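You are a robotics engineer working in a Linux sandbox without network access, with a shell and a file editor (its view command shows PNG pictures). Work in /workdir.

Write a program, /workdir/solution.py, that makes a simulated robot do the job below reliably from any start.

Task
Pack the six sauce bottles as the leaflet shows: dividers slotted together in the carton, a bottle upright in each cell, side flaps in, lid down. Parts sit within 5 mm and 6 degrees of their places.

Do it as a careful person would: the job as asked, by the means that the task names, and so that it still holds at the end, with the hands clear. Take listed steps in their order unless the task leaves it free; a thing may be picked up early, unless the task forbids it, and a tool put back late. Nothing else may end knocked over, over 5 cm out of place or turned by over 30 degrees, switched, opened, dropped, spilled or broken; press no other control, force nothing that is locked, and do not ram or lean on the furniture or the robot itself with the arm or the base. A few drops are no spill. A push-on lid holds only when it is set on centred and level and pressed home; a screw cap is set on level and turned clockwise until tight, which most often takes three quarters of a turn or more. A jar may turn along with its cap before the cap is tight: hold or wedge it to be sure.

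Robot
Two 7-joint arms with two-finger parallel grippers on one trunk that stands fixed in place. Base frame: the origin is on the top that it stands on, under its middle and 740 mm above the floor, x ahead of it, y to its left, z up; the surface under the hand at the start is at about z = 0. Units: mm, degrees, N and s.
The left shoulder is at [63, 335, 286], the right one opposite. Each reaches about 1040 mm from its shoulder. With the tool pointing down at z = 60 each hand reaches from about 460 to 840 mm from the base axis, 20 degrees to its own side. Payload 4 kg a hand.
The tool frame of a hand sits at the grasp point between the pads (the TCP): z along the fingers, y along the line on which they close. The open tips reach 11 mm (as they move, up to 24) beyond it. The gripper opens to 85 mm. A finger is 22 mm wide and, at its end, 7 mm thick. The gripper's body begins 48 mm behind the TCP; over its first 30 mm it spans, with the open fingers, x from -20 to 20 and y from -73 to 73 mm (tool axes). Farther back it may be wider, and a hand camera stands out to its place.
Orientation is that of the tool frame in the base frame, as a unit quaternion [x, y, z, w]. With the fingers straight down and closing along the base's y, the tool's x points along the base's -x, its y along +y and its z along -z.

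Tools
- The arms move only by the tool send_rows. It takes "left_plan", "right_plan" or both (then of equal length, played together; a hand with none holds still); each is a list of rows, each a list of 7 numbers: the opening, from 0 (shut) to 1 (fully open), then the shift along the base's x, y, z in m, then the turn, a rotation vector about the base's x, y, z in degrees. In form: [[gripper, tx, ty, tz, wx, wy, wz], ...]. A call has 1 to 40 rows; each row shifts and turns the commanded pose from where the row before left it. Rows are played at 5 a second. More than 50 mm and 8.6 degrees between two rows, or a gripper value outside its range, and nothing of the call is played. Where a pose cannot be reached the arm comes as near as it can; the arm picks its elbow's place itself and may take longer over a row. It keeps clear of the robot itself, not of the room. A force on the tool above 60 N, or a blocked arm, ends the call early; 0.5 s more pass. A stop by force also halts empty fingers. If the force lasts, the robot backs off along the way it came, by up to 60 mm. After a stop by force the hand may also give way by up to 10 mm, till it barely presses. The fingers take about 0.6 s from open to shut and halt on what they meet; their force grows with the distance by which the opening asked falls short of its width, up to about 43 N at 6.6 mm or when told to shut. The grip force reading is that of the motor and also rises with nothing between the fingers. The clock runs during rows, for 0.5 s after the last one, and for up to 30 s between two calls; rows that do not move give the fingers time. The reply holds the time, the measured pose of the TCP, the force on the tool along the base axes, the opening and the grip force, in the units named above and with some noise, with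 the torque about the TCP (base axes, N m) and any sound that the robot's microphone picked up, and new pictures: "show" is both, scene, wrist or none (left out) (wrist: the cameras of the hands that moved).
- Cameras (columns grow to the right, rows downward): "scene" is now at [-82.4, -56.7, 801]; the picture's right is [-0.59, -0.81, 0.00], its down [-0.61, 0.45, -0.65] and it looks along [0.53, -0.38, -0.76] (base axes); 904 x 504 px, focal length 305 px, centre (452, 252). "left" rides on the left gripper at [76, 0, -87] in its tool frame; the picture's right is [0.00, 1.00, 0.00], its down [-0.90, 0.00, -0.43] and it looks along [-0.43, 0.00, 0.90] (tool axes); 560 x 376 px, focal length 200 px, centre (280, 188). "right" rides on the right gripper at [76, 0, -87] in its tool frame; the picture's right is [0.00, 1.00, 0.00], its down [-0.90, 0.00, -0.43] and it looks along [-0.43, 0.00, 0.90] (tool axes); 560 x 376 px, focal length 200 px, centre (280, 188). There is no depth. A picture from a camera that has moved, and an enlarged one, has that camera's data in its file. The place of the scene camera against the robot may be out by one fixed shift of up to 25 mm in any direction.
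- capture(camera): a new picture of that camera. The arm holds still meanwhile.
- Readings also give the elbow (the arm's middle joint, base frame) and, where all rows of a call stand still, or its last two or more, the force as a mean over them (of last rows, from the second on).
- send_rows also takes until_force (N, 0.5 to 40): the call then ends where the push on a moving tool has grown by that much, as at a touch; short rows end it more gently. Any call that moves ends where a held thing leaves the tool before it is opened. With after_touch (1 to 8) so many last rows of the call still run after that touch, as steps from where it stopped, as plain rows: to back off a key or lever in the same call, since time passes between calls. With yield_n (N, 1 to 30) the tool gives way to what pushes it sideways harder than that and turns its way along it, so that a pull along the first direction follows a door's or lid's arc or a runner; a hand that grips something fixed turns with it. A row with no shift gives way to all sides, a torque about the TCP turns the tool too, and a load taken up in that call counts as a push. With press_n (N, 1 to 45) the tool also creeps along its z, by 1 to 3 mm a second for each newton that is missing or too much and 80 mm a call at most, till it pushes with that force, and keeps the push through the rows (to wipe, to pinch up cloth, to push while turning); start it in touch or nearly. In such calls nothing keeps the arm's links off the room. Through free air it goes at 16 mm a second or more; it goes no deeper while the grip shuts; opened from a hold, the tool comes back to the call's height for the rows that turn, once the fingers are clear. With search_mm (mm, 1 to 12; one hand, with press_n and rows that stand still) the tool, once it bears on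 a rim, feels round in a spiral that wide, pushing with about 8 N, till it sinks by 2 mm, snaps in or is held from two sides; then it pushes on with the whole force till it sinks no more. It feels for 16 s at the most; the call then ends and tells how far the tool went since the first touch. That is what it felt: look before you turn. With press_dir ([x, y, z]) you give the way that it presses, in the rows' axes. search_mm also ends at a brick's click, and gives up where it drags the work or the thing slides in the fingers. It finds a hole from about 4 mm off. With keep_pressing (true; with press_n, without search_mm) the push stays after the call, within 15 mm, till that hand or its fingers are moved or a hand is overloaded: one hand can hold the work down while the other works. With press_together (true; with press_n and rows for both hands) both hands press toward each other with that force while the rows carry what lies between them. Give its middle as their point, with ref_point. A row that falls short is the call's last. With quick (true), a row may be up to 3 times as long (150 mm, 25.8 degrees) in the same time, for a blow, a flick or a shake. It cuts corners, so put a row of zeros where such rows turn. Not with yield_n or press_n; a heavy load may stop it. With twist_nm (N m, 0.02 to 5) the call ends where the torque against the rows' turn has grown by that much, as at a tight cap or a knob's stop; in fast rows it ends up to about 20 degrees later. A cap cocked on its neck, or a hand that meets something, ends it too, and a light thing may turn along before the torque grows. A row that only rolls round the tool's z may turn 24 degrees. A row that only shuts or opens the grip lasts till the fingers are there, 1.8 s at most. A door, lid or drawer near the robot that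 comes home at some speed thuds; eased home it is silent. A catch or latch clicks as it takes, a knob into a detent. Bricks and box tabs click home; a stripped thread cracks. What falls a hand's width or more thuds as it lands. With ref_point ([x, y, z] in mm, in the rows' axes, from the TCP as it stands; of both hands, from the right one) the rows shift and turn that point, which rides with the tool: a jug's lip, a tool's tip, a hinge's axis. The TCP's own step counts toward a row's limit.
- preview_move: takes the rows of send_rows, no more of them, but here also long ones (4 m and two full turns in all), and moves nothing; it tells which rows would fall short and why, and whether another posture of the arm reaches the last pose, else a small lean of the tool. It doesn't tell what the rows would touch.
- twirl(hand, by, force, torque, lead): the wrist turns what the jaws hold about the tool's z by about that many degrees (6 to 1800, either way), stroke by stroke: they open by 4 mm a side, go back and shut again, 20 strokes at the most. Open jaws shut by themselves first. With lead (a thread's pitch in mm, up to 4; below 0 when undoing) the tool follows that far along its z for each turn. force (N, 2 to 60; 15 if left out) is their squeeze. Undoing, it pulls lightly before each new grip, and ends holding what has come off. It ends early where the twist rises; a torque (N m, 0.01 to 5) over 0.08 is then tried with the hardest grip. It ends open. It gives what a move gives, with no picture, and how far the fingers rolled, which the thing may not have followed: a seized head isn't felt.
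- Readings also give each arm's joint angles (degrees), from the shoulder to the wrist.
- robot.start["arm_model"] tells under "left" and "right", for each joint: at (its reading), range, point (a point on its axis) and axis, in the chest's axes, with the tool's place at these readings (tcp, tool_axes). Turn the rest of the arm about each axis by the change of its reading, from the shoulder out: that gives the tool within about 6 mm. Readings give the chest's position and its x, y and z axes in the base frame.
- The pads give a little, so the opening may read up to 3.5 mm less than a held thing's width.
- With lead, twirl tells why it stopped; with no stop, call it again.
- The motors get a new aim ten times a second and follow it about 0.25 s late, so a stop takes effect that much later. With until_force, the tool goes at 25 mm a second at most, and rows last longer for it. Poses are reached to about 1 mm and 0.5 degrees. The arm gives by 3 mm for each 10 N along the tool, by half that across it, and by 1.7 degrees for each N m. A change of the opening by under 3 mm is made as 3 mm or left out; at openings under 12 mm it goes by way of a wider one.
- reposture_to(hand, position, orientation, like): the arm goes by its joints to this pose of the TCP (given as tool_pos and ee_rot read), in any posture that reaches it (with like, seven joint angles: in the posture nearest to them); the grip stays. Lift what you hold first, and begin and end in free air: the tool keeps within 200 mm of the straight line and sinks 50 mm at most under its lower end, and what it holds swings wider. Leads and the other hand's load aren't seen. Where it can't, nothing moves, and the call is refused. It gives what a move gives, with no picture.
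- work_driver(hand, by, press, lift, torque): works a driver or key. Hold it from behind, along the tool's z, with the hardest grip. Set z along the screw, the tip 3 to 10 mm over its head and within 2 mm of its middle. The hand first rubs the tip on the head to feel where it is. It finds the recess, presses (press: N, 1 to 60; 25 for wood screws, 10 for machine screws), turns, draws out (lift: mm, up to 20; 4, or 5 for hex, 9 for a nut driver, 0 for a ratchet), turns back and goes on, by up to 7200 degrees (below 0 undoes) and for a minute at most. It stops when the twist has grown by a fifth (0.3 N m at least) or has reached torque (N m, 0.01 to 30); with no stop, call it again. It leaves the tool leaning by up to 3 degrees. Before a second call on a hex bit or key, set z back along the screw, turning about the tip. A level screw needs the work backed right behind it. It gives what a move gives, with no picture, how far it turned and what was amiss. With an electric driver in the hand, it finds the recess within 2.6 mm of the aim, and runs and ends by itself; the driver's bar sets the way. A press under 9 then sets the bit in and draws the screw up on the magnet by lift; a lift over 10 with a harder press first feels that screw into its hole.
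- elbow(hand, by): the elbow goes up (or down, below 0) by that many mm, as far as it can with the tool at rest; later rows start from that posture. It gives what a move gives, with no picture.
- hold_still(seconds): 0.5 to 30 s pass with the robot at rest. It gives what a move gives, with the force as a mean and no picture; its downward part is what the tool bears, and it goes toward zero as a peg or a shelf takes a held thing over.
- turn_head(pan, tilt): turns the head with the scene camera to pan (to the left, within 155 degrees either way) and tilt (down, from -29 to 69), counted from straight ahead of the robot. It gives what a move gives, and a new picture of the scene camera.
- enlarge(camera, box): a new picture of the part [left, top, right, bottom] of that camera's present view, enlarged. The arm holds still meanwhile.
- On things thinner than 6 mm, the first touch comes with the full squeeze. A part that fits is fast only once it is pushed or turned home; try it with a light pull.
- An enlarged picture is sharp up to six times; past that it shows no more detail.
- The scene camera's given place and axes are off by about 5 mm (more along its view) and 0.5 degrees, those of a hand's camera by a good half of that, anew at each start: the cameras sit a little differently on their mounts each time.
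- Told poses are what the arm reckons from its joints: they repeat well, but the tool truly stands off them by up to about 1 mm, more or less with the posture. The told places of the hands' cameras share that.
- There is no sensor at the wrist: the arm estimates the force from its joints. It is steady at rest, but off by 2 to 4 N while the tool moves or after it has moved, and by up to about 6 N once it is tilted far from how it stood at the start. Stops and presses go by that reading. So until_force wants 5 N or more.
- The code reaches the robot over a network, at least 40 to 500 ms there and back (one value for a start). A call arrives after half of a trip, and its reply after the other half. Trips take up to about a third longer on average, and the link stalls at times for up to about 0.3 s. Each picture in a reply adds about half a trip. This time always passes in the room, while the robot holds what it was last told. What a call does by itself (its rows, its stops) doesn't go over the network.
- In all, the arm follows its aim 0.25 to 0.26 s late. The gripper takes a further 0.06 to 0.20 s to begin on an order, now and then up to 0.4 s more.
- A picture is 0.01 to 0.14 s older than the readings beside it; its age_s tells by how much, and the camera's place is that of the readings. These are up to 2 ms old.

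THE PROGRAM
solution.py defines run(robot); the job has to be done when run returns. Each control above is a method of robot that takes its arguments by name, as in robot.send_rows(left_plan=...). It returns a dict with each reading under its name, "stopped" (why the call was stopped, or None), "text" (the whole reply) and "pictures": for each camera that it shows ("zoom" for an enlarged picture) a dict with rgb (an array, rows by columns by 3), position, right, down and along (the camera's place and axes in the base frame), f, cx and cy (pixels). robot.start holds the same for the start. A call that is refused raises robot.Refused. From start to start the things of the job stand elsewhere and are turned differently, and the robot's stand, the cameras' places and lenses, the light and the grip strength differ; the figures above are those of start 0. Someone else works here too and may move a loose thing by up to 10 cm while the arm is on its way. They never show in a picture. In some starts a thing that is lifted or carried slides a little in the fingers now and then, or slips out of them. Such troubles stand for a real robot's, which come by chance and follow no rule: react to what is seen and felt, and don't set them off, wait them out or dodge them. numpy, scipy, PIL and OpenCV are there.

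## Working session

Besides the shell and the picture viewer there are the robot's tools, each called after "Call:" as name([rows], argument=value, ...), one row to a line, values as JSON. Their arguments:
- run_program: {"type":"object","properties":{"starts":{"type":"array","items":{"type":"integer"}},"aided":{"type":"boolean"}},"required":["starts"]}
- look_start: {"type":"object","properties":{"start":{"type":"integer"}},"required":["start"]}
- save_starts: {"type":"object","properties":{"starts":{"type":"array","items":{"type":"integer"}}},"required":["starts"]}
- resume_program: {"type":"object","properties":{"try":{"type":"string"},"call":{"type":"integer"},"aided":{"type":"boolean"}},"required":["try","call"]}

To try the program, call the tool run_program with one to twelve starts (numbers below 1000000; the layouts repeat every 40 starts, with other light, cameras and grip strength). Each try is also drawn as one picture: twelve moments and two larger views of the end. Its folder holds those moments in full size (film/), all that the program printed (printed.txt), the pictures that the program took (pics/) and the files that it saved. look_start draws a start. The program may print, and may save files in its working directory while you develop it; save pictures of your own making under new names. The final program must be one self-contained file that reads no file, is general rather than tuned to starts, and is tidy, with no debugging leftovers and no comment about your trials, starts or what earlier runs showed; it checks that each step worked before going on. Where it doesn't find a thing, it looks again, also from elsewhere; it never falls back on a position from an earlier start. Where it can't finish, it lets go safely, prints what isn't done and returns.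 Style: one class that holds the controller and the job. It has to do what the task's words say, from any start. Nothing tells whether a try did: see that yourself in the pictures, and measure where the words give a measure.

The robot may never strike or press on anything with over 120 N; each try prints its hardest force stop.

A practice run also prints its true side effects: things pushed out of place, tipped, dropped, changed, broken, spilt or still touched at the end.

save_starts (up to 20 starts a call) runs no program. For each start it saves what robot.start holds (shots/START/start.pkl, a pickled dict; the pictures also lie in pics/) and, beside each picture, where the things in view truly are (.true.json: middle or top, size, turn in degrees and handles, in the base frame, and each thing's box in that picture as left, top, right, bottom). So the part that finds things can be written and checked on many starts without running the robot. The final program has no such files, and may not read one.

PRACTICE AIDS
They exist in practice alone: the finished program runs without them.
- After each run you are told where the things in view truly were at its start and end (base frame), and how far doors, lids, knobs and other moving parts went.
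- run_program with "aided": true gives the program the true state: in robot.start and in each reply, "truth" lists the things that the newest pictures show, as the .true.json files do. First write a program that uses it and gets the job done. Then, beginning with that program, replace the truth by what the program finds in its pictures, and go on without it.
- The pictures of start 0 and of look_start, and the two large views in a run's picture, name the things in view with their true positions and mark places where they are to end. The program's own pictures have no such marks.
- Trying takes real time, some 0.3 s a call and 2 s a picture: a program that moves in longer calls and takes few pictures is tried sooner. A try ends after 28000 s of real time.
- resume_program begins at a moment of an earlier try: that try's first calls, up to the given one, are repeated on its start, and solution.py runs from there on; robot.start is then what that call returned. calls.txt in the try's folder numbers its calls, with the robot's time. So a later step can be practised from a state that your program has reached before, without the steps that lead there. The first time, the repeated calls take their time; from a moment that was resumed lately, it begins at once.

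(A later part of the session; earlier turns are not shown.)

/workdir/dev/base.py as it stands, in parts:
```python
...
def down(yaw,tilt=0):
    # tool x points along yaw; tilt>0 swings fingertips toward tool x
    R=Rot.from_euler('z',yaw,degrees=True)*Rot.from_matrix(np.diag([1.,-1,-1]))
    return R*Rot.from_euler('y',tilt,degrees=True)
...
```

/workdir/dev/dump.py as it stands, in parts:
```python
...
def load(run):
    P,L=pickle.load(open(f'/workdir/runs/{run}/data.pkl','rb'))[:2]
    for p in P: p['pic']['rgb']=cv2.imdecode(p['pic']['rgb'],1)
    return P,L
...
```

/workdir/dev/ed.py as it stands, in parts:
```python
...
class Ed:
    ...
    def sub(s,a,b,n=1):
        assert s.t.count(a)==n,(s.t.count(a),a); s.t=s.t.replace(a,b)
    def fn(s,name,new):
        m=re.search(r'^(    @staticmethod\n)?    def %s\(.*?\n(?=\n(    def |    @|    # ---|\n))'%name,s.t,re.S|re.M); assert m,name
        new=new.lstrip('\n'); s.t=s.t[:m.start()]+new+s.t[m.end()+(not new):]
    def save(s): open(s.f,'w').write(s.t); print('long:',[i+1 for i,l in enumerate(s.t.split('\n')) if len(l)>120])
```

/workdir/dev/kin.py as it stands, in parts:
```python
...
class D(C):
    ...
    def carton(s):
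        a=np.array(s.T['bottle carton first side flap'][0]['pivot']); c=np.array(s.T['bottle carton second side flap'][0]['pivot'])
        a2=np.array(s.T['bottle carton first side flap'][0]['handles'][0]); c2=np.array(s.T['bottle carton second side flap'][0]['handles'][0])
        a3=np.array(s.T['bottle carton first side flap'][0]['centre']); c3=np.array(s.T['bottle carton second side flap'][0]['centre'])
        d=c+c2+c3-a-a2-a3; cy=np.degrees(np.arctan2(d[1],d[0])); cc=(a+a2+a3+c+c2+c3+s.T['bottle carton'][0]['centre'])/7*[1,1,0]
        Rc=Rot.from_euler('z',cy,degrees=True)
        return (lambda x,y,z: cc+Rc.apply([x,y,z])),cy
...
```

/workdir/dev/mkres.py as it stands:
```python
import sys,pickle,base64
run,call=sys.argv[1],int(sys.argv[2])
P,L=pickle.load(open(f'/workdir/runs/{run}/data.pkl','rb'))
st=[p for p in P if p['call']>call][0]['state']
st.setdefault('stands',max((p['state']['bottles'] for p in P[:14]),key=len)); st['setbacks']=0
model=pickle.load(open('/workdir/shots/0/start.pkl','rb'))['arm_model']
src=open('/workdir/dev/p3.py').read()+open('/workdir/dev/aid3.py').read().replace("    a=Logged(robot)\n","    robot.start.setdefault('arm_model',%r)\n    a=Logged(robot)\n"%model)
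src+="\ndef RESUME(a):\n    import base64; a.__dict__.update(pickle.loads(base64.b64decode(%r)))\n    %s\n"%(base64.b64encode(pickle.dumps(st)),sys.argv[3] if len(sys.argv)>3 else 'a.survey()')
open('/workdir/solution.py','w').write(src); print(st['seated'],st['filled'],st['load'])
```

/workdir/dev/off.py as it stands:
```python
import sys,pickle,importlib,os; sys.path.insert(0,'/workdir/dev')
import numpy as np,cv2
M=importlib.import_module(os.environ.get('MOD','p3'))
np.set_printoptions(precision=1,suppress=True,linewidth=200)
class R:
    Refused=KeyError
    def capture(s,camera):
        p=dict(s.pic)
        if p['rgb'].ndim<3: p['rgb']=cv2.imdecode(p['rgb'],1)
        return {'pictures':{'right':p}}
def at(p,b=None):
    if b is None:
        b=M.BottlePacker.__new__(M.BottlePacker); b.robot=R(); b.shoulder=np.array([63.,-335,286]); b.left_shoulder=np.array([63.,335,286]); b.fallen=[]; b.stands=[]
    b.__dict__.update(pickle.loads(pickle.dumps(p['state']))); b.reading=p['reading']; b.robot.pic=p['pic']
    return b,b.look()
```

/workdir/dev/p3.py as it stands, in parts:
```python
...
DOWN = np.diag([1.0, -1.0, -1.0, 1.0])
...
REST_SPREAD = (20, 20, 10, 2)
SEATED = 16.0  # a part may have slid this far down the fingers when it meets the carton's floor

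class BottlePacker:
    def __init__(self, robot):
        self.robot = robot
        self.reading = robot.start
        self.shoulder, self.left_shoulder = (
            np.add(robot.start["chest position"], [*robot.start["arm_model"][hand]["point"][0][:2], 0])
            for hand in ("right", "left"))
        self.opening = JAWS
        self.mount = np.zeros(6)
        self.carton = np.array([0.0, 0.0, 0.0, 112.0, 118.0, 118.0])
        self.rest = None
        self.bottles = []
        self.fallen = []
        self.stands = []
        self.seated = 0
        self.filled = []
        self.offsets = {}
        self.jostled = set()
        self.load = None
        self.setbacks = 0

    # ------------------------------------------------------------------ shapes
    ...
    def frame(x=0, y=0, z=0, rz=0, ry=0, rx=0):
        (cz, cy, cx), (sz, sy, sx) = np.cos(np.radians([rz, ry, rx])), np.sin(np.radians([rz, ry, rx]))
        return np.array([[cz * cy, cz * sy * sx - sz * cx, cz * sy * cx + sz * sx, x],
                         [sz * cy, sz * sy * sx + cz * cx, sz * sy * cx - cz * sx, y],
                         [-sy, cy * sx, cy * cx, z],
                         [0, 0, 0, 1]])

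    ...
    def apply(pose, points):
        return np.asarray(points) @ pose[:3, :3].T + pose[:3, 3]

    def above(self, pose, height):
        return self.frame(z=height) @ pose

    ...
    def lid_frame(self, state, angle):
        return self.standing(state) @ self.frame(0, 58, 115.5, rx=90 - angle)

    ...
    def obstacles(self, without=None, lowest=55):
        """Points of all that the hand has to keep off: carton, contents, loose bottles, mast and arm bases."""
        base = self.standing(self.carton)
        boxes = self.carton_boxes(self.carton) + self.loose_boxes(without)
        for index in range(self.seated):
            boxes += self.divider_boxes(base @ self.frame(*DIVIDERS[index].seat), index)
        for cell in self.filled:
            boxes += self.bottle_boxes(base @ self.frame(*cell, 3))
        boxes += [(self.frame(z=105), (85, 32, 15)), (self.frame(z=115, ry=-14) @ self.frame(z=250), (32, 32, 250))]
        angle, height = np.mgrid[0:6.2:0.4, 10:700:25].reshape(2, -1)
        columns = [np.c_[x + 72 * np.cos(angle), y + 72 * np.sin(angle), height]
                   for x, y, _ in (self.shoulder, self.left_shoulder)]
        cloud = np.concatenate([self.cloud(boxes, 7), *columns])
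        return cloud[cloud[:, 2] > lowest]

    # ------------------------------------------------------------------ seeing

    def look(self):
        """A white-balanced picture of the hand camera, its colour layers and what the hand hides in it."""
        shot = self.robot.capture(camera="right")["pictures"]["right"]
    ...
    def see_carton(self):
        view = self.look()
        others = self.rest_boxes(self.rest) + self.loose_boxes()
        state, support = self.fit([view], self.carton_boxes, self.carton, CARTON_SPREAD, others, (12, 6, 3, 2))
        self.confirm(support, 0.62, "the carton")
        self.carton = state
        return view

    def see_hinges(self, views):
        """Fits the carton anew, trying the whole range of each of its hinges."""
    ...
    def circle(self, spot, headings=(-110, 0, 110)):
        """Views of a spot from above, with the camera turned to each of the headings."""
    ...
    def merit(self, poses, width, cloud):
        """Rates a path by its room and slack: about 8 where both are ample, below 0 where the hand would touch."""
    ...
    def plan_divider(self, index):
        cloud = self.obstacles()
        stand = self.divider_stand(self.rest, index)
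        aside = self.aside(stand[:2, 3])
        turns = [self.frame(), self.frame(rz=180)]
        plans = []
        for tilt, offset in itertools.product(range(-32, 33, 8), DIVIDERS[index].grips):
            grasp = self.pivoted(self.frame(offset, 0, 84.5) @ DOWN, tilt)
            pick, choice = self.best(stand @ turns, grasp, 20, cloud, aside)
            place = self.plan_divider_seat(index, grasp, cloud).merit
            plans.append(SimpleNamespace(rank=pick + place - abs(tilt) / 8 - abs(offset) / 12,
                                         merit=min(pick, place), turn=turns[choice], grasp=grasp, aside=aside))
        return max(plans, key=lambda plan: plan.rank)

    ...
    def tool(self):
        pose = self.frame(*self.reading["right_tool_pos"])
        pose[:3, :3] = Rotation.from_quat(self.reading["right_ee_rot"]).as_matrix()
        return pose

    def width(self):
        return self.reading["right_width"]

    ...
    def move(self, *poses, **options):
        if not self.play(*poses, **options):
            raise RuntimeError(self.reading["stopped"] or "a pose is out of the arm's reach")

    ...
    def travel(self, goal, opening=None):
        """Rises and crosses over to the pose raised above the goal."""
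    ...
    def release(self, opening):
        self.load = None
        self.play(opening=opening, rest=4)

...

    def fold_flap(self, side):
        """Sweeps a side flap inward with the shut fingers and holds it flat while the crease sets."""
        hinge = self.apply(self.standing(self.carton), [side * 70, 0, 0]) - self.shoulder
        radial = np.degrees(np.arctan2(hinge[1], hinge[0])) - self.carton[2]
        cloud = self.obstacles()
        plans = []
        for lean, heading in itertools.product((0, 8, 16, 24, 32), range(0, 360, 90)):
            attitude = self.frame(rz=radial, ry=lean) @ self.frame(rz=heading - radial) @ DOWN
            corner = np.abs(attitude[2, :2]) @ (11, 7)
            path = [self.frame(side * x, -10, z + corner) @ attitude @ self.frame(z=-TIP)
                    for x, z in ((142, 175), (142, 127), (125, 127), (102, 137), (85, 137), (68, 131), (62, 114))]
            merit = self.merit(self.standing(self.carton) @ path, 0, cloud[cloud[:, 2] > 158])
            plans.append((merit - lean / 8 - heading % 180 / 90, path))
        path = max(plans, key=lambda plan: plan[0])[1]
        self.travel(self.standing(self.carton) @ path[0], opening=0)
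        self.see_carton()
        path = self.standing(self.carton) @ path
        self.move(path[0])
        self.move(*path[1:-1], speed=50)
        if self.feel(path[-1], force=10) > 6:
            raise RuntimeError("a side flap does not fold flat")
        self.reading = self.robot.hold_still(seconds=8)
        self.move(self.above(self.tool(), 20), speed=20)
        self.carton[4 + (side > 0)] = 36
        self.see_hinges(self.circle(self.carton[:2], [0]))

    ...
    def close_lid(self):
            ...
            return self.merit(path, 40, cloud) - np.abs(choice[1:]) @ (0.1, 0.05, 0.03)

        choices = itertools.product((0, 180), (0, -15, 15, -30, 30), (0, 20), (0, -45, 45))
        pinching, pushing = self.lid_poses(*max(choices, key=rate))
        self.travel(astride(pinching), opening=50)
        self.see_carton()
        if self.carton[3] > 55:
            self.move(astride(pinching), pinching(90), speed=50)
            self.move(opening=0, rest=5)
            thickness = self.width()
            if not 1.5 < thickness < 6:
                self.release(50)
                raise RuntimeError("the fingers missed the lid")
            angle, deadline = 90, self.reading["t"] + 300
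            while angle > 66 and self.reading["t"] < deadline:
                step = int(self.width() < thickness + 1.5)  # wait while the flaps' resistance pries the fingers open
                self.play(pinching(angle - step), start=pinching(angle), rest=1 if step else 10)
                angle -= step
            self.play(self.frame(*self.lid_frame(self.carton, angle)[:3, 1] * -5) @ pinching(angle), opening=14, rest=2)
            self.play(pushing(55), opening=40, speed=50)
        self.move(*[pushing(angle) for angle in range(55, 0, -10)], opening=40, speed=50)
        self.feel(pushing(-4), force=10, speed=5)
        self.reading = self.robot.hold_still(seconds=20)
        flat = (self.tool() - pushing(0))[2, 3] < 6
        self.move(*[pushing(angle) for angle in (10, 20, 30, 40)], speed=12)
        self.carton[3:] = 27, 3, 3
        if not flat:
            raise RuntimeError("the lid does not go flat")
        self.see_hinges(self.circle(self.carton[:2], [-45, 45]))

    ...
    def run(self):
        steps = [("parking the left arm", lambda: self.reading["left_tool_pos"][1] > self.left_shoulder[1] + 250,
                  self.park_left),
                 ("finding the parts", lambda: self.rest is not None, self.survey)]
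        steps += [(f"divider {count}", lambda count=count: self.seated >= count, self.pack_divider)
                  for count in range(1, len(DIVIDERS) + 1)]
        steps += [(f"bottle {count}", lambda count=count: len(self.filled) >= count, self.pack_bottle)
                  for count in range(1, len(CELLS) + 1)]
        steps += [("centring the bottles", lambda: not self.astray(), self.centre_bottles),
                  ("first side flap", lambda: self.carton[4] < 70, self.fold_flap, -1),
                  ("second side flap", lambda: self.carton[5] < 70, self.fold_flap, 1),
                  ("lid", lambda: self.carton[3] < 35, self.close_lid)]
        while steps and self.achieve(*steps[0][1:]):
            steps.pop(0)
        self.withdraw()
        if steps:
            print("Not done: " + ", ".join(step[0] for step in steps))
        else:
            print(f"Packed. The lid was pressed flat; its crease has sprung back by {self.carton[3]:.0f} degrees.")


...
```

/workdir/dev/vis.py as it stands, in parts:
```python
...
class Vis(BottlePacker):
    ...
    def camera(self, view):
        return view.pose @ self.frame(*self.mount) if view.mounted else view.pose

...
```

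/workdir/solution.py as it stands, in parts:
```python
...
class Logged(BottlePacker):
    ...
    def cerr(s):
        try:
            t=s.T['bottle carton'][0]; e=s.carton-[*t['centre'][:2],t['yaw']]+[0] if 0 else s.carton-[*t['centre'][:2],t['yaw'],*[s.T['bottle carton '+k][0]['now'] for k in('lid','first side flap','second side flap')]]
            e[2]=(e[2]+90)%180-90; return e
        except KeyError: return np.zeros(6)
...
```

```bash
cd /workdir/dev && cat ed.py && cp p3.py p3_before_flex.py && python - <<'E'
from ed import Ed
e=Ed('p3.py')
e.sub('''    def fold_flap(self, side):
''','''    def work_crease(self):
        """Swings the open lid to and fro between the fingers: a fresh crease would spring it open again."""
        cloud = self.surroundings()

        def astride(angles, heading, swing, lean, offset):
            attitude = self.frame(rz=self.carton[2], rx=lean) @ self.frame(ry=swing) @ self.frame(z=8, rz=heading)
            return [self.frame(*self.apply(self.lid_frame(self.carton, angle), [offset, 0, 100])) @ attitude @ DOWN
                    for angle in angles]

        def rate(choice):
            path = astride([self.carton[3], *SWING[:9]], *choice)
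            return self.merit([self.above(path[0], 60), *path], 50, cloud) - np.abs(choice[1:]) @ (0.1, 0.2, 0.03)

        choice = max(itertools.product((0, 180), (0, -15, 15, -30, 30), (0, -10, 10), (0, -45, 45)), key=rate)
        self.travel(*astride([self.carton[3]], *choice), opening=50)
        self.see_carton()
        self.move(*astride([self.carton[3], 115], *choice), speed=50)
        self.move(*astride(SWING * 8 + SWING[:1], *choice), opening=34, rest=2)
        self.move(*astride([125], *choice), opening=50, speed=30, rest=2)
        self.move(self.above(self.tool(), 50), speed=50)
        self.swings += 8
        self.see_hinges(self.circle(self.carton[:2], [-45, 45]))

    def fold_flap(self, side):
''')
e.sub('''        cloud = self.obstacles()
        cloud = cloud[np.linalg.norm(cloud[:, :2] - self.carton[:2], axis=1) > 140]
''','''        cloud = self.surroundings()
''')
e.sub('''        return cloud[cloud[:, 2] > lowest]
''','''        return cloud[cloud[:, 2] > lowest]

    def surroundings(self):
        cloud = self.obstacles()
        return cloud[np.linalg.norm(cloud[:, :2] - self.carton[:2], axis=1) > 140]
''')
e.sub('''SEATED = 16.0''','''SWING = [*range(135, 54, -10), *range(55, 136, 10)]  # the lid's angles while its crease is worked
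SEATED = 16.0''')
e.sub('''        self.load = None
        self.setbacks = 0
''','''        self.swings = 0
        self.load = None
        self.setbacks = 0
''')
e.save()
import pickle
P,L=pickle.load(open('../runs/028_start214/data.pkl','rb'))
print([(p['call'],p['kind']) for p in P[-10:]])
E
cat > flex1.py <<'E'

def flex(a,n):
    lid=lambda: a.T['bottle carton lid'][0]['now']
    a.swings=0
    for i in range(n):
        k=len(a.log); a.work_crease()
        print(a.swings,[t['now'] for _,_,r in a.log[k:] for t in r.get('truth',[]) if 'lid' in t['name']][3:12],lid(),a.carton,a.cerr())
E
cd .. && python dev/mkres.py 028_start214 423 "a.offsets={c:np.zeros(2) for c in CELLS}; flex(a,3)" && cat dev/flex1.py >> solution.py
```

```text
import re
class Ed:
    def __init__(s,f): s.f=f; s.t=open(f).read()
    def sub(s,a,b,n=1):
        assert s.t.count(a)==n,(s.t.count(a),a); s.t=s.t.replace(a,b)
    def fn(s,name,new):
        m=re.search(r'^(    @staticmethod\n)?    def %s\(.*?\n(?=\n(    def |    @|    # ---|\n))'%name,s.t,re.S|re.M); assert m,name
        new=new.lstrip('\n'); s.t=s.t[:m.start()]+new+s.t[m.end()+(not new):]
    def save(s): open(s.f,'w').write(s.t); print('long:',[i+1 for i,l in enumerate(s.t.split('\n')) if len(l)>120])
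long: []
[(419, 'see_offsets/circle'), (422, 'see_offsets/circle'), (423, 'see_carton/see_carton'), (426, 'see_carton/see_carton'), (435, 'fold_flap/circle'), (438, 'see_carton/see_carton'), (447, 'fold_flap/circle'), (450, 'see_carton/see_carton'), (498, 'close_lid/circle'), (501, 'close_lid/circle')]
3 [(0, 29), (-58, -29), (58, -29), (0, -29), (58, 29), (-58, 29)] None
```

Call:
resume_program(try="028_start214", call=423, aided=true)

```text
start 214: the program ran to its end; ended at 1296 s after 131 calls; force stops 0; side effects: none; picture: runs/036_start214/film.png
truly, at the start (base frame, mm): bottle carton middle [424.0, -394.0, 57.0], turned 155.0 degrees; long divider middle [479.0, -640.0, 50.0], turned 169.0 degrees; short divider middle [487.0, -596.0, 50.0], turned 169.0 degrees; short divider middle [495.0, -552.0, 50.0], turned 169.0 degrees; sauce bottle middle [235.0, -27.0, 52.0], turned -93.0 degrees; sauce bottle middle [351.0, -54.0, 52.0], turned -126.0 degrees; sauce bottle middle [502.0, -246.0, 52.0], turned 11.0 degrees; sauce bottle middle [505.0, -73.0, 52.0], turned -5.0 degrees; sauce bottle middle [172.0, -257.0, 52.0], turned 100.0 degrees; sauce bottle middle [339.0, -227.0, 52.0], turned 6.0 degrees; bottle carton lid middle [391.0, -467.0, 169.0], turned to 112.0 degrees (shut 0.0, open 170.0); bottle carton first side flap middle [513.0, -435.0, 132.0], turned to 118.0 degrees (shut 0.0, open 170.0); divider rest middle [487.0, -596.0, 12.0], turned 79.0 degrees; bottle carton second side flap middle [336.0, -353.0, 132.0], turned to 118.0 degrees (shut 0.0, open 170.0)
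truly, at the end (base frame, mm): bottle carton middle [428.0, -389.0, 57.0], turned 155.0 degrees; long divider middle [427.0, -390.0, 45.0], turned 155.0 degrees; short divider middle [454.0, -402.0, 45.0], turned -115.0 degrees; short divider middle [401.0, -377.0, 45.0], turned -115.0 degrees; sauce bottle middle [494.0, -389.0, 55.0], turned 152.0 degrees; sauce bottle middle [388.0, -338.0, 55.0], turned -166.0 degrees; sauce bottle middle [439.0, -364.0, 55.0], turned 12.0 degrees; sauce bottle middle [470.0, -441.0, 55.0], turned -68.0 degrees; sauce bottle middle [364.0, -391.0, 55.0], turned 88.0 degrees; bottle carton lid middle [427.0, -392.0, 134.0], turned to 18.6 degrees (shut 0.0, open 170.0); bottle carton first side flap middle [486.0, -416.0, 113.0], turned to 1.9 degrees (shut 0.0, open 170.0); bottle carton second side flap middle [369.0, -362.0, 113.0], turned to 1.9 degrees (shut 0.0, open 170.0)
truly, parts that move: bottle carton lid turns from 0 (shut) to 170 (open) degrees: 112 at the start, -0 to 134.9 on the way, 18.6 at the end; bottle carton first side flap turns from 0 (shut) to 170 (open) degrees: 118 at the start, -0 to 119 on the way, 1.9 at the end; bottle carton second side flap turns from 0 (shut) to 170 (open) degrees: 118 at the start, 0.5 to 118.5 on the way, 1.9 at the end
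8 [112.1, 110.7, 71.0, 83.1, 134.9, 115.2, 113.8, 113.8, 113.8] 113.8 [ 424.2 -395.2  155.2  113.5  119.3  117. ] [ 0.2 -0.2  0.2 -0.3  0.3 -1.1]
16 [113.8, 111.3, 71.2, 83.6, 134.2, 116.8, 114.0, 114.0, 114.0] 114.0 [ 424.3 -395.3  155.2  113.5  118.8  117. ] [ 0.3 -0.3  0.2 -0.5 -0.2 -1.2]
24 [114.0, 110.7, 70.7, 83.0, 134.8, 116.1, 114.4, 114.4, 114.4] 114.4 [ 424.1 -395.4  155.3  113.9  119.1  117.1] [ 0.1 -0.4  0.3 -0.5  0.1 -1.4]
Packed. The lid was pressed flat; its crease has sprung back by 17 degrees.
```

```bash
cd /workdir/dev && python - <<'E'
from ed import Ed
e=Ed('p3.py')
e.sub('''        self.move(*astride(SWING * 8 + SWING[:1], *choice), opening=34, rest=2)
''','''        for angles in [SWING[:1]] + [SWING, SWING[::-1]] * 8:
            self.move(*astride(angles, *choice), opening=34, rest=3)
''')
e.sub("*SWING[:9]]","*SWING]")
e.sub("SWING = [*range(135, 54, -10), *range(55, 136, 10)]","SWING = range(135, 54, -10)")
e.save()
E
cd .. && python dev/mkres.py 028_start214 423 "a.offsets={c:np.zeros(2) for c in CELLS}; flex(a,1)" && cat dev/flex1.py >> solution.py
```

```text
long: []
3 [(0, 29), (-58, -29), (58, -29), (0, -29), (58, 29), (-58, 29)] None
```

Call:
resume_program(try="028_start214", call=423, aided=true)

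```text
start 214: the program ran to its end; ended at 1198 s after 110 calls; force stops 0; side effects: none; picture: runs/037_start214/film.png
truly, at the start (base frame, mm): bottle carton middle [424.0, -394.0, 57.0], turned 155.0 degrees; long divider middle [479.0, -640.0, 50.0], turned 169.0 degrees; short divider middle [487.0, -596.0, 50.0], turned 169.0 degrees; short divider middle [495.0, -552.0, 50.0], turned 169.0 degrees; sauce bottle middle [235.0, -27.0, 52.0], turned -93.0 degrees; sauce bottle middle [351.0, -54.0, 52.0], turned -126.0 degrees; sauce bottle middle [502.0, -246.0, 52.0], turned 11.0 degrees; sauce bottle middle [505.0, -73.0, 52.0], turned -5.0 degrees; sauce bottle middle [172.0, -257.0, 52.0], turned 100.0 degrees; sauce bottle middle [339.0, -227.0, 52.0], turned 6.0 degrees; bottle carton lid middle [391.0, -467.0, 169.0], turned to 112.0 degrees (shut 0.0, open 170.0); bottle carton first side flap middle [513.0, -435.0, 132.0], turned to 118.0 degrees (shut 0.0, open 170.0); divider rest middle [487.0, -596.0, 12.0], turned 79.0 degrees; bottle carton second side flap middle [336.0, -353.0, 132.0], turned to 118.0 degrees (shut 0.0, open 170.0)
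truly, at the end (base frame, mm): bottle carton middle [427.0, -390.0, 57.0], turned 155.0 degrees; bottle carton lid middle [427.0, -390.0, 119.0], turned to 3.1 degrees (shut 0.0, open 170.0); bottle carton second side flap middle [369.0, -363.0, 113.0], turned to 0.7 degrees (shut 0.0, open 170.0)
truly, parts that move: bottle carton lid turns from 0 (shut) to 170 (open) degrees: 112 at the start, -0 to 135 on the way, 3.1 at the end; bottle carton first side flap turns from 0 (shut) to 170 (open) degrees: 118 at the start, -0 to 119 on the way, 0.7 at the end; bottle carton second side flap turns from 0 (shut) to 170 (open) degrees: 118 at the start, 0.3 to 118.4 on the way, 0.7 at the end
8 [112.1, 134.5, 59.1, 134.8, 58.6, 134.7, 59.1, 135.0, 58.5] 119.1 [ 424.3 -395.2  155.2  118.7  118.7  117.7] [ 0.3 -0.2  0.2 -0.4 -0.3 -0.7]
Packed. The lid was pressed flat; its crease has sprung back by 2 degrees.
```

```bash
cd /workdir/dev && python - <<'E'
from ed import Ed
e=Ed('p3.py')
e.fn('work_crease','''
    def pinch_lid(self):
        self.move(opening=0, rest=5)
        if not 1.5 < self.width() < 6:
            self.release(50)
            raise RuntimeError("the fingers missed the lid")

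    def work_crease(self):
        """Swings the open lid to and fro between the fingers, since a fresh crease would not let it stay down."""
        cloud = self.surroundings()

        def astride(angles, heading, swing, lean, offset):
            attitude = self.frame(rz=self.carton[2], rx=lean) @ self.frame(ry=swing) @ self.frame(z=8, rz=heading)
            return [self.frame(*self.apply(self.lid_frame(self.carton, angle), [offset, 0, 100])) @ attitude @ DOWN
                    for angle in angles]

        def rate(choice):
            path = astride([self.carton[3], *SWING], *choice)
            return self.merit([self.above(path[0], 60), *path], 50, cloud) - np.abs(choice[1:]) @ (0.1, 0.2, 0.03)

        choice = max(itertools.product((0, 180), (0, -15, 15, -30, 30), (0, -10, 10), (0, -45, 45)), key=rate)
        self.travel(*astride([self.carton[3]], *choice), opening=50)
        self.see_carton()
        self.move(*astride(np.linspace(self.carton[3], 115, 3), *choice), speed=50)
        for angles in [SWING[:1]] + [SWING, SWING[::-1]] * 16:
            self.move(*astride(angles, *choice), opening=34, rest=3)
        self.move(*astride([115, 90 - choice[2]], *choice), speed=80, rest=1)
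        self.pinch_lid()
        self.move(*astride([105, 120], *choice), opening=34, speed=40, rest=1)
        self.move(self.above(self.tool(), 50), speed=50)
        self.worked = True
        self.see_hinges(self.circle(self.carton[:2], [-45, 45]))
''')
e.sub('''            self.move(opening=0, rest=5)
            thickness = self.width()
            if not 1.5 < thickness < 6:
                self.release(50)
                raise RuntimeError("the fingers missed the lid")
''','''            self.pinch_lid()
            thickness = self.width()
''')
e.sub("self.swings = 0","self.worked = False")
e.sub('''                  ("first side flap"''','''                  ("working the lid's crease", lambda: self.worked, self.work_crease),
                  ("first side flap"''')
e.sub("self.carton[3] < 35, self.close_lid","self.carton[3] < 4, self.close_lid")
e.sub("self.carton[3:] = 27, 3, 3","self.carton[3:] = 5, 1, 1")
e.sub('''print(f"Packed. The lid was pressed flat; its crease has sprung back by {self.carton[3]:.0f} degrees.")''','''print("The bottles are packed, the side flaps are in and the lid is down.")''')
e.sub("hold_still(seconds=20)","hold_still(seconds=10)")
e.save()
E
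cat chaos.py; cd ..; grep -v "search\|hinges\|hover" runs/028_start215/log.txt | head -62 | cut -c1-150 | tail -55
```

```text
long: []


class Clumsy(Logged):
    """Practice harness: lets go of some bottles in the air, to exercise the recovery."""
    drops=0
    def hover(s,plan):
        rng=np.random.default_rng(int(abs(s.carton[0])*1000)+s.drops)
        if s.load.width>9 and s.drops<2 and len(s.filled)>=(1,4)[s.drops] and not s.setbacks:
            s.drops+=1; goal=s.raised(s.at_seat(plan.seat))
            if rng.random()<.5: s.travel(s.frame(*rng.normal(0,25,2))@goal)
            else: s.rise(); s.play(s.frame(*(goal-s.tool())[:2,3]*rng.uniform(0,.4))@s.tool())
            s.note('DROP',s.tool()[:3,3]); s.release(50); raise RuntimeError('let go')
        return super().hover(plan)
Logged=Clumsy
132 p34 296.9 TAKE [ 162.5 -135.9] w 26.4 room 30 tilt -10
138 p34 308.4 DROP [ 242.3 -206.3  358.1]
138 p34 308.4 set down [ 242.3 -206.3  358.1] [-0.8 -1.5 -9.9] inhand [-1.1 -1.1  0.1] tilt 1
139 p34 308.4 !! send_rows  thud  [242.5, -206.5, 358.3] [40.5, -6.0, 1.1, 103.5, 4.0, 91.6, 20.4]
139 p34 310.3 TROUBLE let go
166 p43 376.4 SURVEY cerr [-0.   1.   0.6] bottles [[300, 31], [408, -106], [157, 5], [205, 122]] 1 FALLEN [([287.0, -240.0, 22.0], [0.82, -0.55, 0.14
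171 p45 394.3 TAKE [159.    5.2] w 26.4 room 21 tilt 0
179 p46 409.2 see_carton change [-0.1  0.8  0.1 -0.3  0.  -1. ] err [-0.1  1.8  0.7 -0.   0.2 -0.1] 0.91
181 p47 411.4 SLIP seen 3 6 inhand [ 1.4 -0.4  2. ] tilt 0
191 p50 431.3 TAKE [ 411.  -106.2] w 26.4 room 24 tilt 0
211 p55 468.8 TAKE [301.1  31.1] w 26.4 room 30 tilt 0
215 p55 474.5 !! send_rows stopped in row 4 (right hand): the held thing left the tool; the comma None  [301.5, 31.1, 143.9] [55.7, 27.5, -0.6, 103.3,
215 p55 476.3 TROUBLE a part slipped out of the fingers
243 p64 543.2 SURVEY cerr [0.7 0.5 0.3] bottles [[301, 30], [206, 122]] 3 FALLEN [([288.0, -239.0, 20.0], [0.82, -0.55, 0.17])]
248 p66 560.5 TAKE [300.7  30.7] w 26.4 room 30 tilt 0
268 p71 605.2 TAKE [206.7 123.1] w 26.4 room 30 tilt -28
275 p71 619.5 DROP [ 385.9 -327.3  357.5]
275 p71 619.5 set down [ 385.9 -327.3  357.5] [-4.6 -0.7 -8.8] inhand [ 0.3  0.  -3.5] tilt 0
276 p71 621.4 TROUBLE let go
330 p89 768.2 SURVEY cerr [ 0.1  0.6 -0. ] bottles [] 4 FALLEN [([407.0, -366.0, 85.0], [-0.5, 0.36, 0.79]), ([286.0, -239.0, 25.0], [0.82, -0.55, 0.1
342 p93 814.6 low support a fallen bottle 1.15
342 p93 814.6 RESCUE [ 381.6 -346.8  124.7] [-5.2  3.3  7.9] like 1.15 err [-0.6 -1.2  1.3] merit 8.2 rank 28.6 toolz [ 1.3 -0.6 -9.9] cpu 2
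345 p93 829.4 TAKE [ 408.6 -364.2] w 26.4 room 12 tilt -30
355 p94 850.9 set down [304.5  28.1 104.8] [-3.9  3.1 -8.7] inhand [ 0.8 -0.1  0.3] tilt 2
363 p96 862.5 TAKE [299.   31.8] w 26.4 room 30 tilt -20
368 p96 869.6 !! send_rows stopped in row 6 (right hand): the held thing left the tool; the comma thud  [301.5, 28.3, 358.2] [41.4, 15.5, -0.7, 82.1, 
368 p96 871.4 TROUBLE a part slipped out of the fingers
422 p114 1023.6 SURVEY cerr [-0.   0.7 -0.1] bottles [[307, 39]] 4 FALLEN [([284.0, -233.0, 33.0], [0.81, -0.59, 0.03])]
427 p116 1046.9 TAKE [307.4  38.5] w 26.4 room 30 tilt -28
437 p118 1063.7 see_carton change [-0.4  0.7  0.4 -1.6  3.6 -0. ] err [-0.4  1.7  0.4 -1.5  4.4  0.9] 0.85
455 p123 1111.7 low support a fallen bottle 1.05
455 p123 1111.7 TROUBLE a fallen bottle is not where it was
482 p132 1176.1 SURVEY cerr [-0.3  0.6 -0.1] bottles [] 5 FALLEN [([288.0, -239.0, 21.0], [0.82, -0.55, 0.17])]
494 p136 1219.5 low support a fallen bottle 1.09
494 p136 1219.5 TROUBLE a fallen bottle is not where it was
521 p145 1284.2 SURVEY cerr [-0.2  0.8 -0. ] bottles [] 5 FALLEN [([286.0, -235.0, 27.0], [0.8, -0.58, 0.1])]
533 p149 1327.7 low support a fallen bottle 1.11
533 p149 1327.7 RESCUE [ 327.4 -269.6   33.9] [ 8.1 -5.9  0.7] like 1.11 err [-2.4 -0.4 -9.9] merit -2.1 rank -3.9 toolz [-4.1 -6.5 -6.4] cpu 2
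536 p149 1337.2 TAKE [ 285.4 -239.1] w 47.0 room -0 tilt -90
546 p150 1361.5 feel 15.6 [0.4 0.3] inhand [-16.6  -0.1  -2.4] tilt 90
546 p150 1361.5 set down [305.   40.9  53. ] [ -0.   -0.1 -10. ] inhand [-16.6  -0.1  -2.4] tilt 90
561 p154 1399.5 RESCUE [298.5  31.1  26.1] [-4.7 -8.8  0.7] like 1.26 err [ 1.5  0.9 -3.1] merit 7.9 rank 27.0 toolz [ 0.7  4.6 -8.9] cpu 2
564 p154 1420.8 TAKE [322.9  76.9] w 47.0 room 10 tilt 60
575 p155 1455.0 feel 3.5 [-0.   0.5] inhand [ 2.   0.3 -2.5] tilt 3
575 p155 1455.0 set down [308.5  24.6  51.1] [-6.6  5.5 -5. ] inhand [ 2.   0.3 -2.5] tilt 3
583 p157 1475.5 TAKE [301.   31.3] w 26.4 room 30 tilt -28
609 p164 1530.9 OFFSETS 0.5(0.5) 2.5(0.6) 1.6(1.1) 4.6(3.6) 1.6(2.0) 1.4(1.8) {(0, 29), (0, -29)}
613 p165 1548.3 TAKE [ 421.6 -299.6] w 26.4 room 5 tilt -10
617 p165 1553.6 !! send_rows stopped in row 4 (right hand): the held thing left the tool; the comma None  [423.8, -301.5, 146.6] [-0.7, 25.0, 0.0, 108
617 p165 1555.3 TROUBLE a part slipped out of the fingers
645 p174 1624.5 SURVEY cerr [-0.1  0.3 -0. ] bottles [] 6  []
655 p178 1662.0 OFFSETS 0.7(0.5) 2.5(0.7) 2.7(2.5) 4.6(3.7) 1.4(1.9) 1.1(1.8) {(0, 29), (0, -29)}
659 p179 1680.3 TAKE [ 420.2 -299.4] w 26.4 room 6 tilt 0
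663 p179 1685.8 !! send_rows stopped in row 4 (right hand): the held thing left the tool; the comma None  [421.2, -300.7, 146.9] [5.8, 19.8, 1.8, 115.
663 p179 1687.4 TROUBLE a part slipped out of the fingers
```

```bash
cd /workdir; for s in 206 218; do echo == $s; cat runs/028_start$s/printed.txt | tail -3; grep -v "search\|hinges" runs/028_start$s/log.txt | cut -c1-185 | tail -n +7; done
```

```text
== 206
Setback: stopped in row 5 (right hand): the arm was blocked; the commanded pose is now the measured one
Setback: the arm finds no way to its next place
Not done: bottle 2, bottle 3, bottle 4, bottle 5, bottle 6, centring the bottles, first side flap, second side flap, lid
106 p28 229.7 hover 6.4 inhand [ 0.2 -0.4 -0.2] tilt 0
118 p31 257.2 TAKE [ 171.1 -269.7] w 26.4 room 28 tilt -20
128 p33 271.9 hover 7.8 inhand [-0.4 -1.   0. ] tilt 0
128 p33 271.9 SLIP seen 1 -1 inhand [ 0.4 -1.  -1. ] tilt 0
138 p36 294.0 TAKE [ 345.5 -174.6] w 26.4 room 24 tilt 0
145 p36 305.3 DROP [ 425.3 -302.   359.5]
145 p36 305.3 set down [ 425.3 -302.   359.5] [ -0.   0. -10.] inhand [-0.  -0.  -0.3] tilt 1
146 p36 307.0 TROUBLE let go
173 p45 366.8 SURVEY cerr [-0.1 -0.2  0.2] bottles [[293, -575], [438, -219], [278, -73], [518, -298]] 1 FALLEN [([374.0, -489.0, 115.0], [0.49, 0.84, 0.24])]
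185 p49 407.6 low support a fallen bottle 0.85
185 p49 407.6 TROUBLE a fallen bottle is not where it was
212 p58 467.3 SURVEY cerr [ 0.  -0.4  0.2] bottles [[292, -575], [438, -219], [278, -73], [518, -299]] 1 FALLEN [([374.0, -499.0, 78.0], [0.52, 0.83, 0.21])]
224 p62 507.2 RESCUE [ 406.  -452.9   82.3] [4.1 7.8 4.7] like 1.28 err [ 14.   45.9 -23.3] merit -2.0 rank 5.9 toolz [ 2.5 -2.  -9.5] cpu 3
227 p62 527.4 TAKE [ 384.6 -493.6] w 26.4 room -3 tilt -60
229 p62 531.5 feel 16.4 [0.1 5.6]
230 p62 533.3 TROUBLE the fingers met something above a part
258 p71 601.1 SURVEY cerr [ 0.1 -0.8  0.2] bottles [[292, -574], [438, -220], [279, -73], [519, -299]] 1 FALLEN [([355.0, -479.0, 135.0], [0.69, 0.72, 0.03])]
270 p75 640.9 low support a fallen bottle 1.09
270 p75 640.9 RESCUE [ 421.1 -374.5  133.5] [ 0.3 -9.8  1.7] like 1.09 err [ -8.1  23.5 -22.5] merit 7.5 rank 27.6 toolz [ 1.   5.8 -8.1] cpu 3
273 p75 649.0 TAKE [ 419.3 -323.3] w 47.0 room 7 tilt -45
278 p75 659.5 TROUBLE the fingers missed a part
306 p84 721.4 SURVEY cerr [ 0.4 -0.7 -0.4] bottles [[438, -218], [292, -576], [278, -73], [518, -299]] 1 FALLEN [([425.0, -303.0, 137.0], [-0.0, -0.99, -0.1])]
318 p88 761.1 low support a fallen bottle 1.13
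318 p88 761.1 RESCUE [ 427.4 -360.1  115.4] [-0.7 -9.5  3.1] like 1.13 err [-0.4 22.1 -3.4] merit 7.2 rank 25.0 toolz [ 3.   4.5 -8.4] cpu 3
321 p88 769.4 TAKE [ 430.9 -310.8] w 26.4 room 9 tilt -45
326 p88 779.1 TROUBLE the fingers missed a part
354 p97 841.0 SURVEY cerr [ 0.4 -0.6 -0.5] bottles [[439, -218], [292, -575], [279, -73], [518, -299]] 1 FALLEN [([422.0, -302.0, 122.0], [-0.0, -1.0, -0.03])]
366 p101 880.7 low support a fallen bottle 1.08
366 p101 880.7 RESCUE [ 422.3 -350.8  114.6] [-0.3 -9.9 -1. ] like 1.08 err [ 4.7 11.8 -2.6] merit 6.1 rank 21.7 toolz [ 3.4  3.4 -8.8] cpu 3
369 p101 896.4 TAKE [ 424.2 -299.1] w 47.0 room 5 tilt 75
378 p102 912.6 !! send_rows stopped in row 5 (right hand): the arm was blocked; the commanded pose None  [221.6, -432.2, 231.8] [-113.6, 38.5, -14.6, 133.3, -33.6, 77.4, 167.1]
378 p102 914.2 TROUBLE stopped in row 5 (right hand): the arm was blocked; the commanded pose is now the measured one
395 p107 936.0 !! send_rows  None REACH [344.7, -565.0, 499.0] [-175.1, -24.9, -91.3, 58.5, -28.2, 117.3, 120.1]
396 p107 937.3 !! REFUSED reposture_to it found no way there; nothing moved [277.95904581339755, -641.277776829817, 500.0] [-55.  12.   0.  57.  -0. 111.  90.]
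396 p107 937.3 SURVEY cerr [ 0.4 -0.6 -0.5] bottles [[439, -218], [292, -575], [279, -73], [518, -299]] 1  []
396 p107 937.3 PUT BACK
401 p107 950.0 feel 30.7 [10.2  9.9] inhand [  3.6  -0.5 -12.1] tilt 116
401 p107 950.0 set down [ 406.1 -355.5  160. ] [ 3.4  3.4 -8.8] inhand [  3.6  -0.5 -12.1] tilt 116
406 p107 961.6 END rt 1274 cpu 134
== 218
Setback: the fingers missed a part
Setback: the fingers missed a part
Not done: bottle 5, bottle 6, centring the bottles, first side flap, second side flap, lid
107 p28 240.3 hover 7.2 inhand [-1.5 -0.4 -2.4] tilt 3
119 p31 265.1 TAKE [133.9 -47.7] w 26.4 room 6 tilt -10
129 p33 282.3 hover 8.1 inhand [-1.6 -0.6 -0.2] tilt 0
139 p36 301.3 TAKE [245.9  24.9] w 26.4 room 9 tilt -10
145 p36 312.3 DROP [276.3  26.8 359. ]
145 p36 312.3 set down [276.3  26.8 359. ] [-0.9 -1.5 -9.8] inhand [-0.1  0.1  0.1] tilt 0
146 p36 312.3 !! send_rows  thud  [276.1, 27.1, 359.0] [56.9, 22.0, -2.9, 70.3, 1.1, 97.7, 0.2]
146 p36 314.2 TROUBLE let go
173 p45 378.8 SURVEY cerr [0.1 0.4 0. ] bottles [[275, 26], [192, 141], [337, 137], [202, 282], [74, 214]] 1  []
178 p47 394.5 TAKE [274.9  25. ] w 26.4 room 16 tilt 0
188 p49 409.4 hover 5.3 inhand [-0.2  0.7 -0.1] tilt 1
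198 p52 427.9 TAKE [192.2 143. ] w 26.4 room 30 tilt 0
208 p54 442.4 hover 5.0 inhand [-0.4  0.3  0.3] tilt 0
218 p57 462.0 TAKE [339.6 137.8] w 26.4 room 30 tilt 0
228 p59 476.6 hover 8.2 inhand [-0.2 -0.1 -1. ] tilt 0
238 p62 499.6 TAKE [ 73.5 217.6] w 26.4 room 17 tilt -28
245 p62 514.0 DROP [ 228.6 -215.5  358.3]
245 p62 514.0 set down [ 228.6 -215.5  358.3] [-4.2 -2.  -8.9] inhand [ 0.4 -0.4  0.7] tilt 1
246 p62 514.0 !! send_rows  thud  [228.6, -215.5, 358.3] [35.7, 5.4, 5.6, 97.9, -2.4, 104.3, -3.7]
246 p62 515.6 TROUBLE let go
273 p71 577.5 SURVEY cerr [ 0.2 -0.8  0.5] bottles [[202, 284]] 4 FALLEN [([225.0, -192.0, 122.0], [0.44, 0.89, 0.1])]
285 p75 619.2 low support a fallen bottle 1.03
285 p75 619.2 TROUBLE a fallen bottle is not where it was
312 p84 680.0 SURVEY cerr [ 0.1 -0.9  0.5] bottles [[202, 284]] 4 FALLEN [([223.0, -190.0, 143.0], [0.5, 0.86, -0.07])]
324 p88 721.7 low support a fallen bottle 1.05
324 p88 721.7 RESCUE [ 248.3 -140.   119.3] [3.2 8.4 4.3] like 1.05 err [-11.3 -20.   -6.3] merit 7.5 rank 25.9 toolz [-3.1 -2.5 -9.2] cpu 2
327 p88 741.4 TAKE [ 231.5 -183.7] w 26.4 room 7 tilt -45
332 p88 751.5 TROUBLE the fingers missed a part
360 p97 822.8 SURVEY cerr [ 0.3 -0.9  0.5] bottles [[202, 284]] 4 FALLEN [([298.0, -24.0, 113.0], [-0.33, -0.9, 0.27])]
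372 p101 864.1 low support a fallen bottle 0.94
372 p101 864.1 RESCUE [ 247.4 -143.3  133.2] [4.4 8.9 1. ] like 0.94 err [-10.4 -16.7 -20.2] merit 7.9 rank 25.5 toolz [-6.3  1.1 -7.7] cpu 2
375 p101 873.9 TAKE [ 224.8 -189.8] w 47.0 room 9 tilt 75
379 p101 879.9 !! send_rows stopped in row 3 (right hand): the held thing left the tool; the comma None  [265.7, -158.7, 161.2] [17.6, 32.1, -1.8, 108.4, -17.7, 75.8, 62.2]
379 p101 880.9 TROUBLE a part slipped out of the fingers
407 p110 942.8 SURVEY cerr [ 0.4 -0.6 -0. ] bottles [[202, 283]] 4 FALLEN [([219.0, -195.0, 120.0], [0.37, 0.93, 0.03])]
419 p114 984.9 low support a fallen bottle 0.98
419 p114 984.9 RESCUE [ 238.8 -147.6  115.7] [3.4 9.4 0.7] like 0.98 err [ -9.8 -12.4  -2.7] merit 4.5 rank 18.9 toolz [-5.2 -0.3 -8.6] cpu 2
422 p114 995.0 TAKE [ 221.1 -196.3] w 47.0 room 4 tilt 75
427 p114 1004.7 TROUBLE the fingers missed a part
455 p123 1067.0 SURVEY cerr [ 0.5 -0.6 -0.1] bottles [[202, 283]] 4 FALLEN [([226.0, -198.0, 123.0], [0.31, 0.95, -0.07])]
467 p127 1108.8 low support a fallen bottle 0.96
467 p127 1108.8 RESCUE [ 240.2 -147.1  114.3] [2.4 9.7 0.3] like 0.96 err [ -7.2 -12.9  -1.3] merit 3.6 rank 17.3 toolz [-3.7 -1.4 -9.2] cpu 2
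470 p127 1119.5 TAKE [ 227.6 -197.5] w 47.0 room 2 tilt 75
475 p127 1129.3 TROUBLE the fingers missed a part
503 p136 1191.0 SURVEY cerr [ 0.3 -0.6 -0.2] bottles [[203, 283]] 4 FALLEN [([232.0, -199.0, 123.0], [0.24, 0.97, -0.03])]
515 p140 1232.7 low support a fallen bottle 0.99
515 p140 1232.7 RESCUE [ 238.1 -146.3  115.5] [2.4 9.7 0.3] like 0.99 err [ -2.1 -13.7  -2.5] merit 3.7 rank 18.7 toolz [-4.  -3.9 -8.3] cpu 2
518 p140 1243.6 TAKE [ 225.5 -196.7] w 47.0 room 2 tilt 60
523 p140 1253.5 TROUBLE the fingers missed a part
526 p140 1260.0 END rt 1589 cpu 170
```

```bash
cd /workdir/dev; cat dump.py; ls -la ../runs/028_*/data.pkl | awk '{print $5,$9}'; python - <<'E'
import pickle,numpy as np,cv2
from off import at
P,L=pickle.load(open('../runs/028_start206/data.pkl','rb'))
ims=[]
for i in (46,47,48,49,85,86,87,88):
    a,v=at(P[i]); T=[t for t in P[i]['T']['sauce bottle'] if t['centre'][2]>80]
    if i in(49,88): print(T)
    c=np.array([420,-345,112]); l=a.apply(np.linalg.inv(a.camera(v)),c); u=(l[:2]/l[2]*v.focal+v.centre).astype(int)
    im=cv2.imdecode(P[i]['pic']['rgb'],1)[...,::-1]; im=cv2.copyMakeBorder(im,80,80,80,80,0)[u[1]:u[1]+160,u[0]:u[0]+160]
    ims.append(cv2.resize(im,None,fx=2,fy=2,interpolation=cv2.INTER_CUBIC))
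cv2.imwrite('o.png',np.vstack([np.hstack(ims[:4]),np.hstack(ims[4:])]))
E
```

```text
import sys,pickle,cv2,numpy as np,os
def load(run):
    P,L=pickle.load(open(f'/workdir/runs/{run}/data.pkl','rb'))[:2]
    for p in P: p['pic']['rgb']=cv2.imdecode(p['pic']['rgb'],1)
    return P,L
def sheet(ims,cols,out='/workdir/dev/o.png',k=1,g=1):
    H,W=376,560; o=[]
    for im in ims:
        if im.shape[:2]!=(H,W):
            s=min(H/im.shape[0],W/im.shape[1]); r=cv2.resize(im,None,fx=s,fy=s,interpolation=cv2.INTER_AREA); im=np.zeros((H,W,3),'u1'); im[:r.shape[0],:r.shape[1]]=r[:H,:W]
        o.append((255*(im/255.)**g).astype('u1'))
    while len(o)%cols: o.append(o[0]*0)
    M=np.vstack([np.hstack(o[i:i+cols]) for i in range(0,len(o),cols)])
    if k!=1: M=cv2.resize(M,None,fx=k,fy=k,interpolation=cv2.INTER_AREA if k<1 else cv2.INTER_CUBIC)
    cv2.imwrite(out,M[...,::-1])
if __name__=='__main__':
    P,L=load(sys.argv[1])
    if len(sys.argv)==2: print([(i,p['kind']) for i,p in enumerate(P)])
    else:
        ims=[]
        for i in map(int,sys.argv[3:]):
            im=P[i]['pic']['rgb'].copy(); cv2.putText(im,f"{i} {P[i]['kind']}",(5,15),0,.5,(255,255,0)); ims.append(im)
        sheet(ims,int(sys.argv[2]),k=float(os.environ.get('K',1)),g=float(os.environ.get('G',1)))
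31911821 ../runs/028_start201/data.pkl
37524223 ../runs/028_start206/data.pkl
29143097 ../runs/028_start211/data.pkl
38281885 ../runs/028_start212/data.pkl
40148646 ../runs/028_start214/data.pkl
[{'name': 'sauce bottle', 'centre': [414.0, -353.0, 111.0], 'size': [47.0, 47.0, 104.0], 'yaw': -27.0, 'tilt': 119, 'foot_top_z': [59.0, 164.0]}]
[{'name': 'sauce bottle', 'centre': [427.0, -338.0, 112.0], 'size': [47.0, 47.0, 104.0], 'yaw': -6.0, 'tilt': 124, 'foot_top_z': [61.0, 163.0]}]
```

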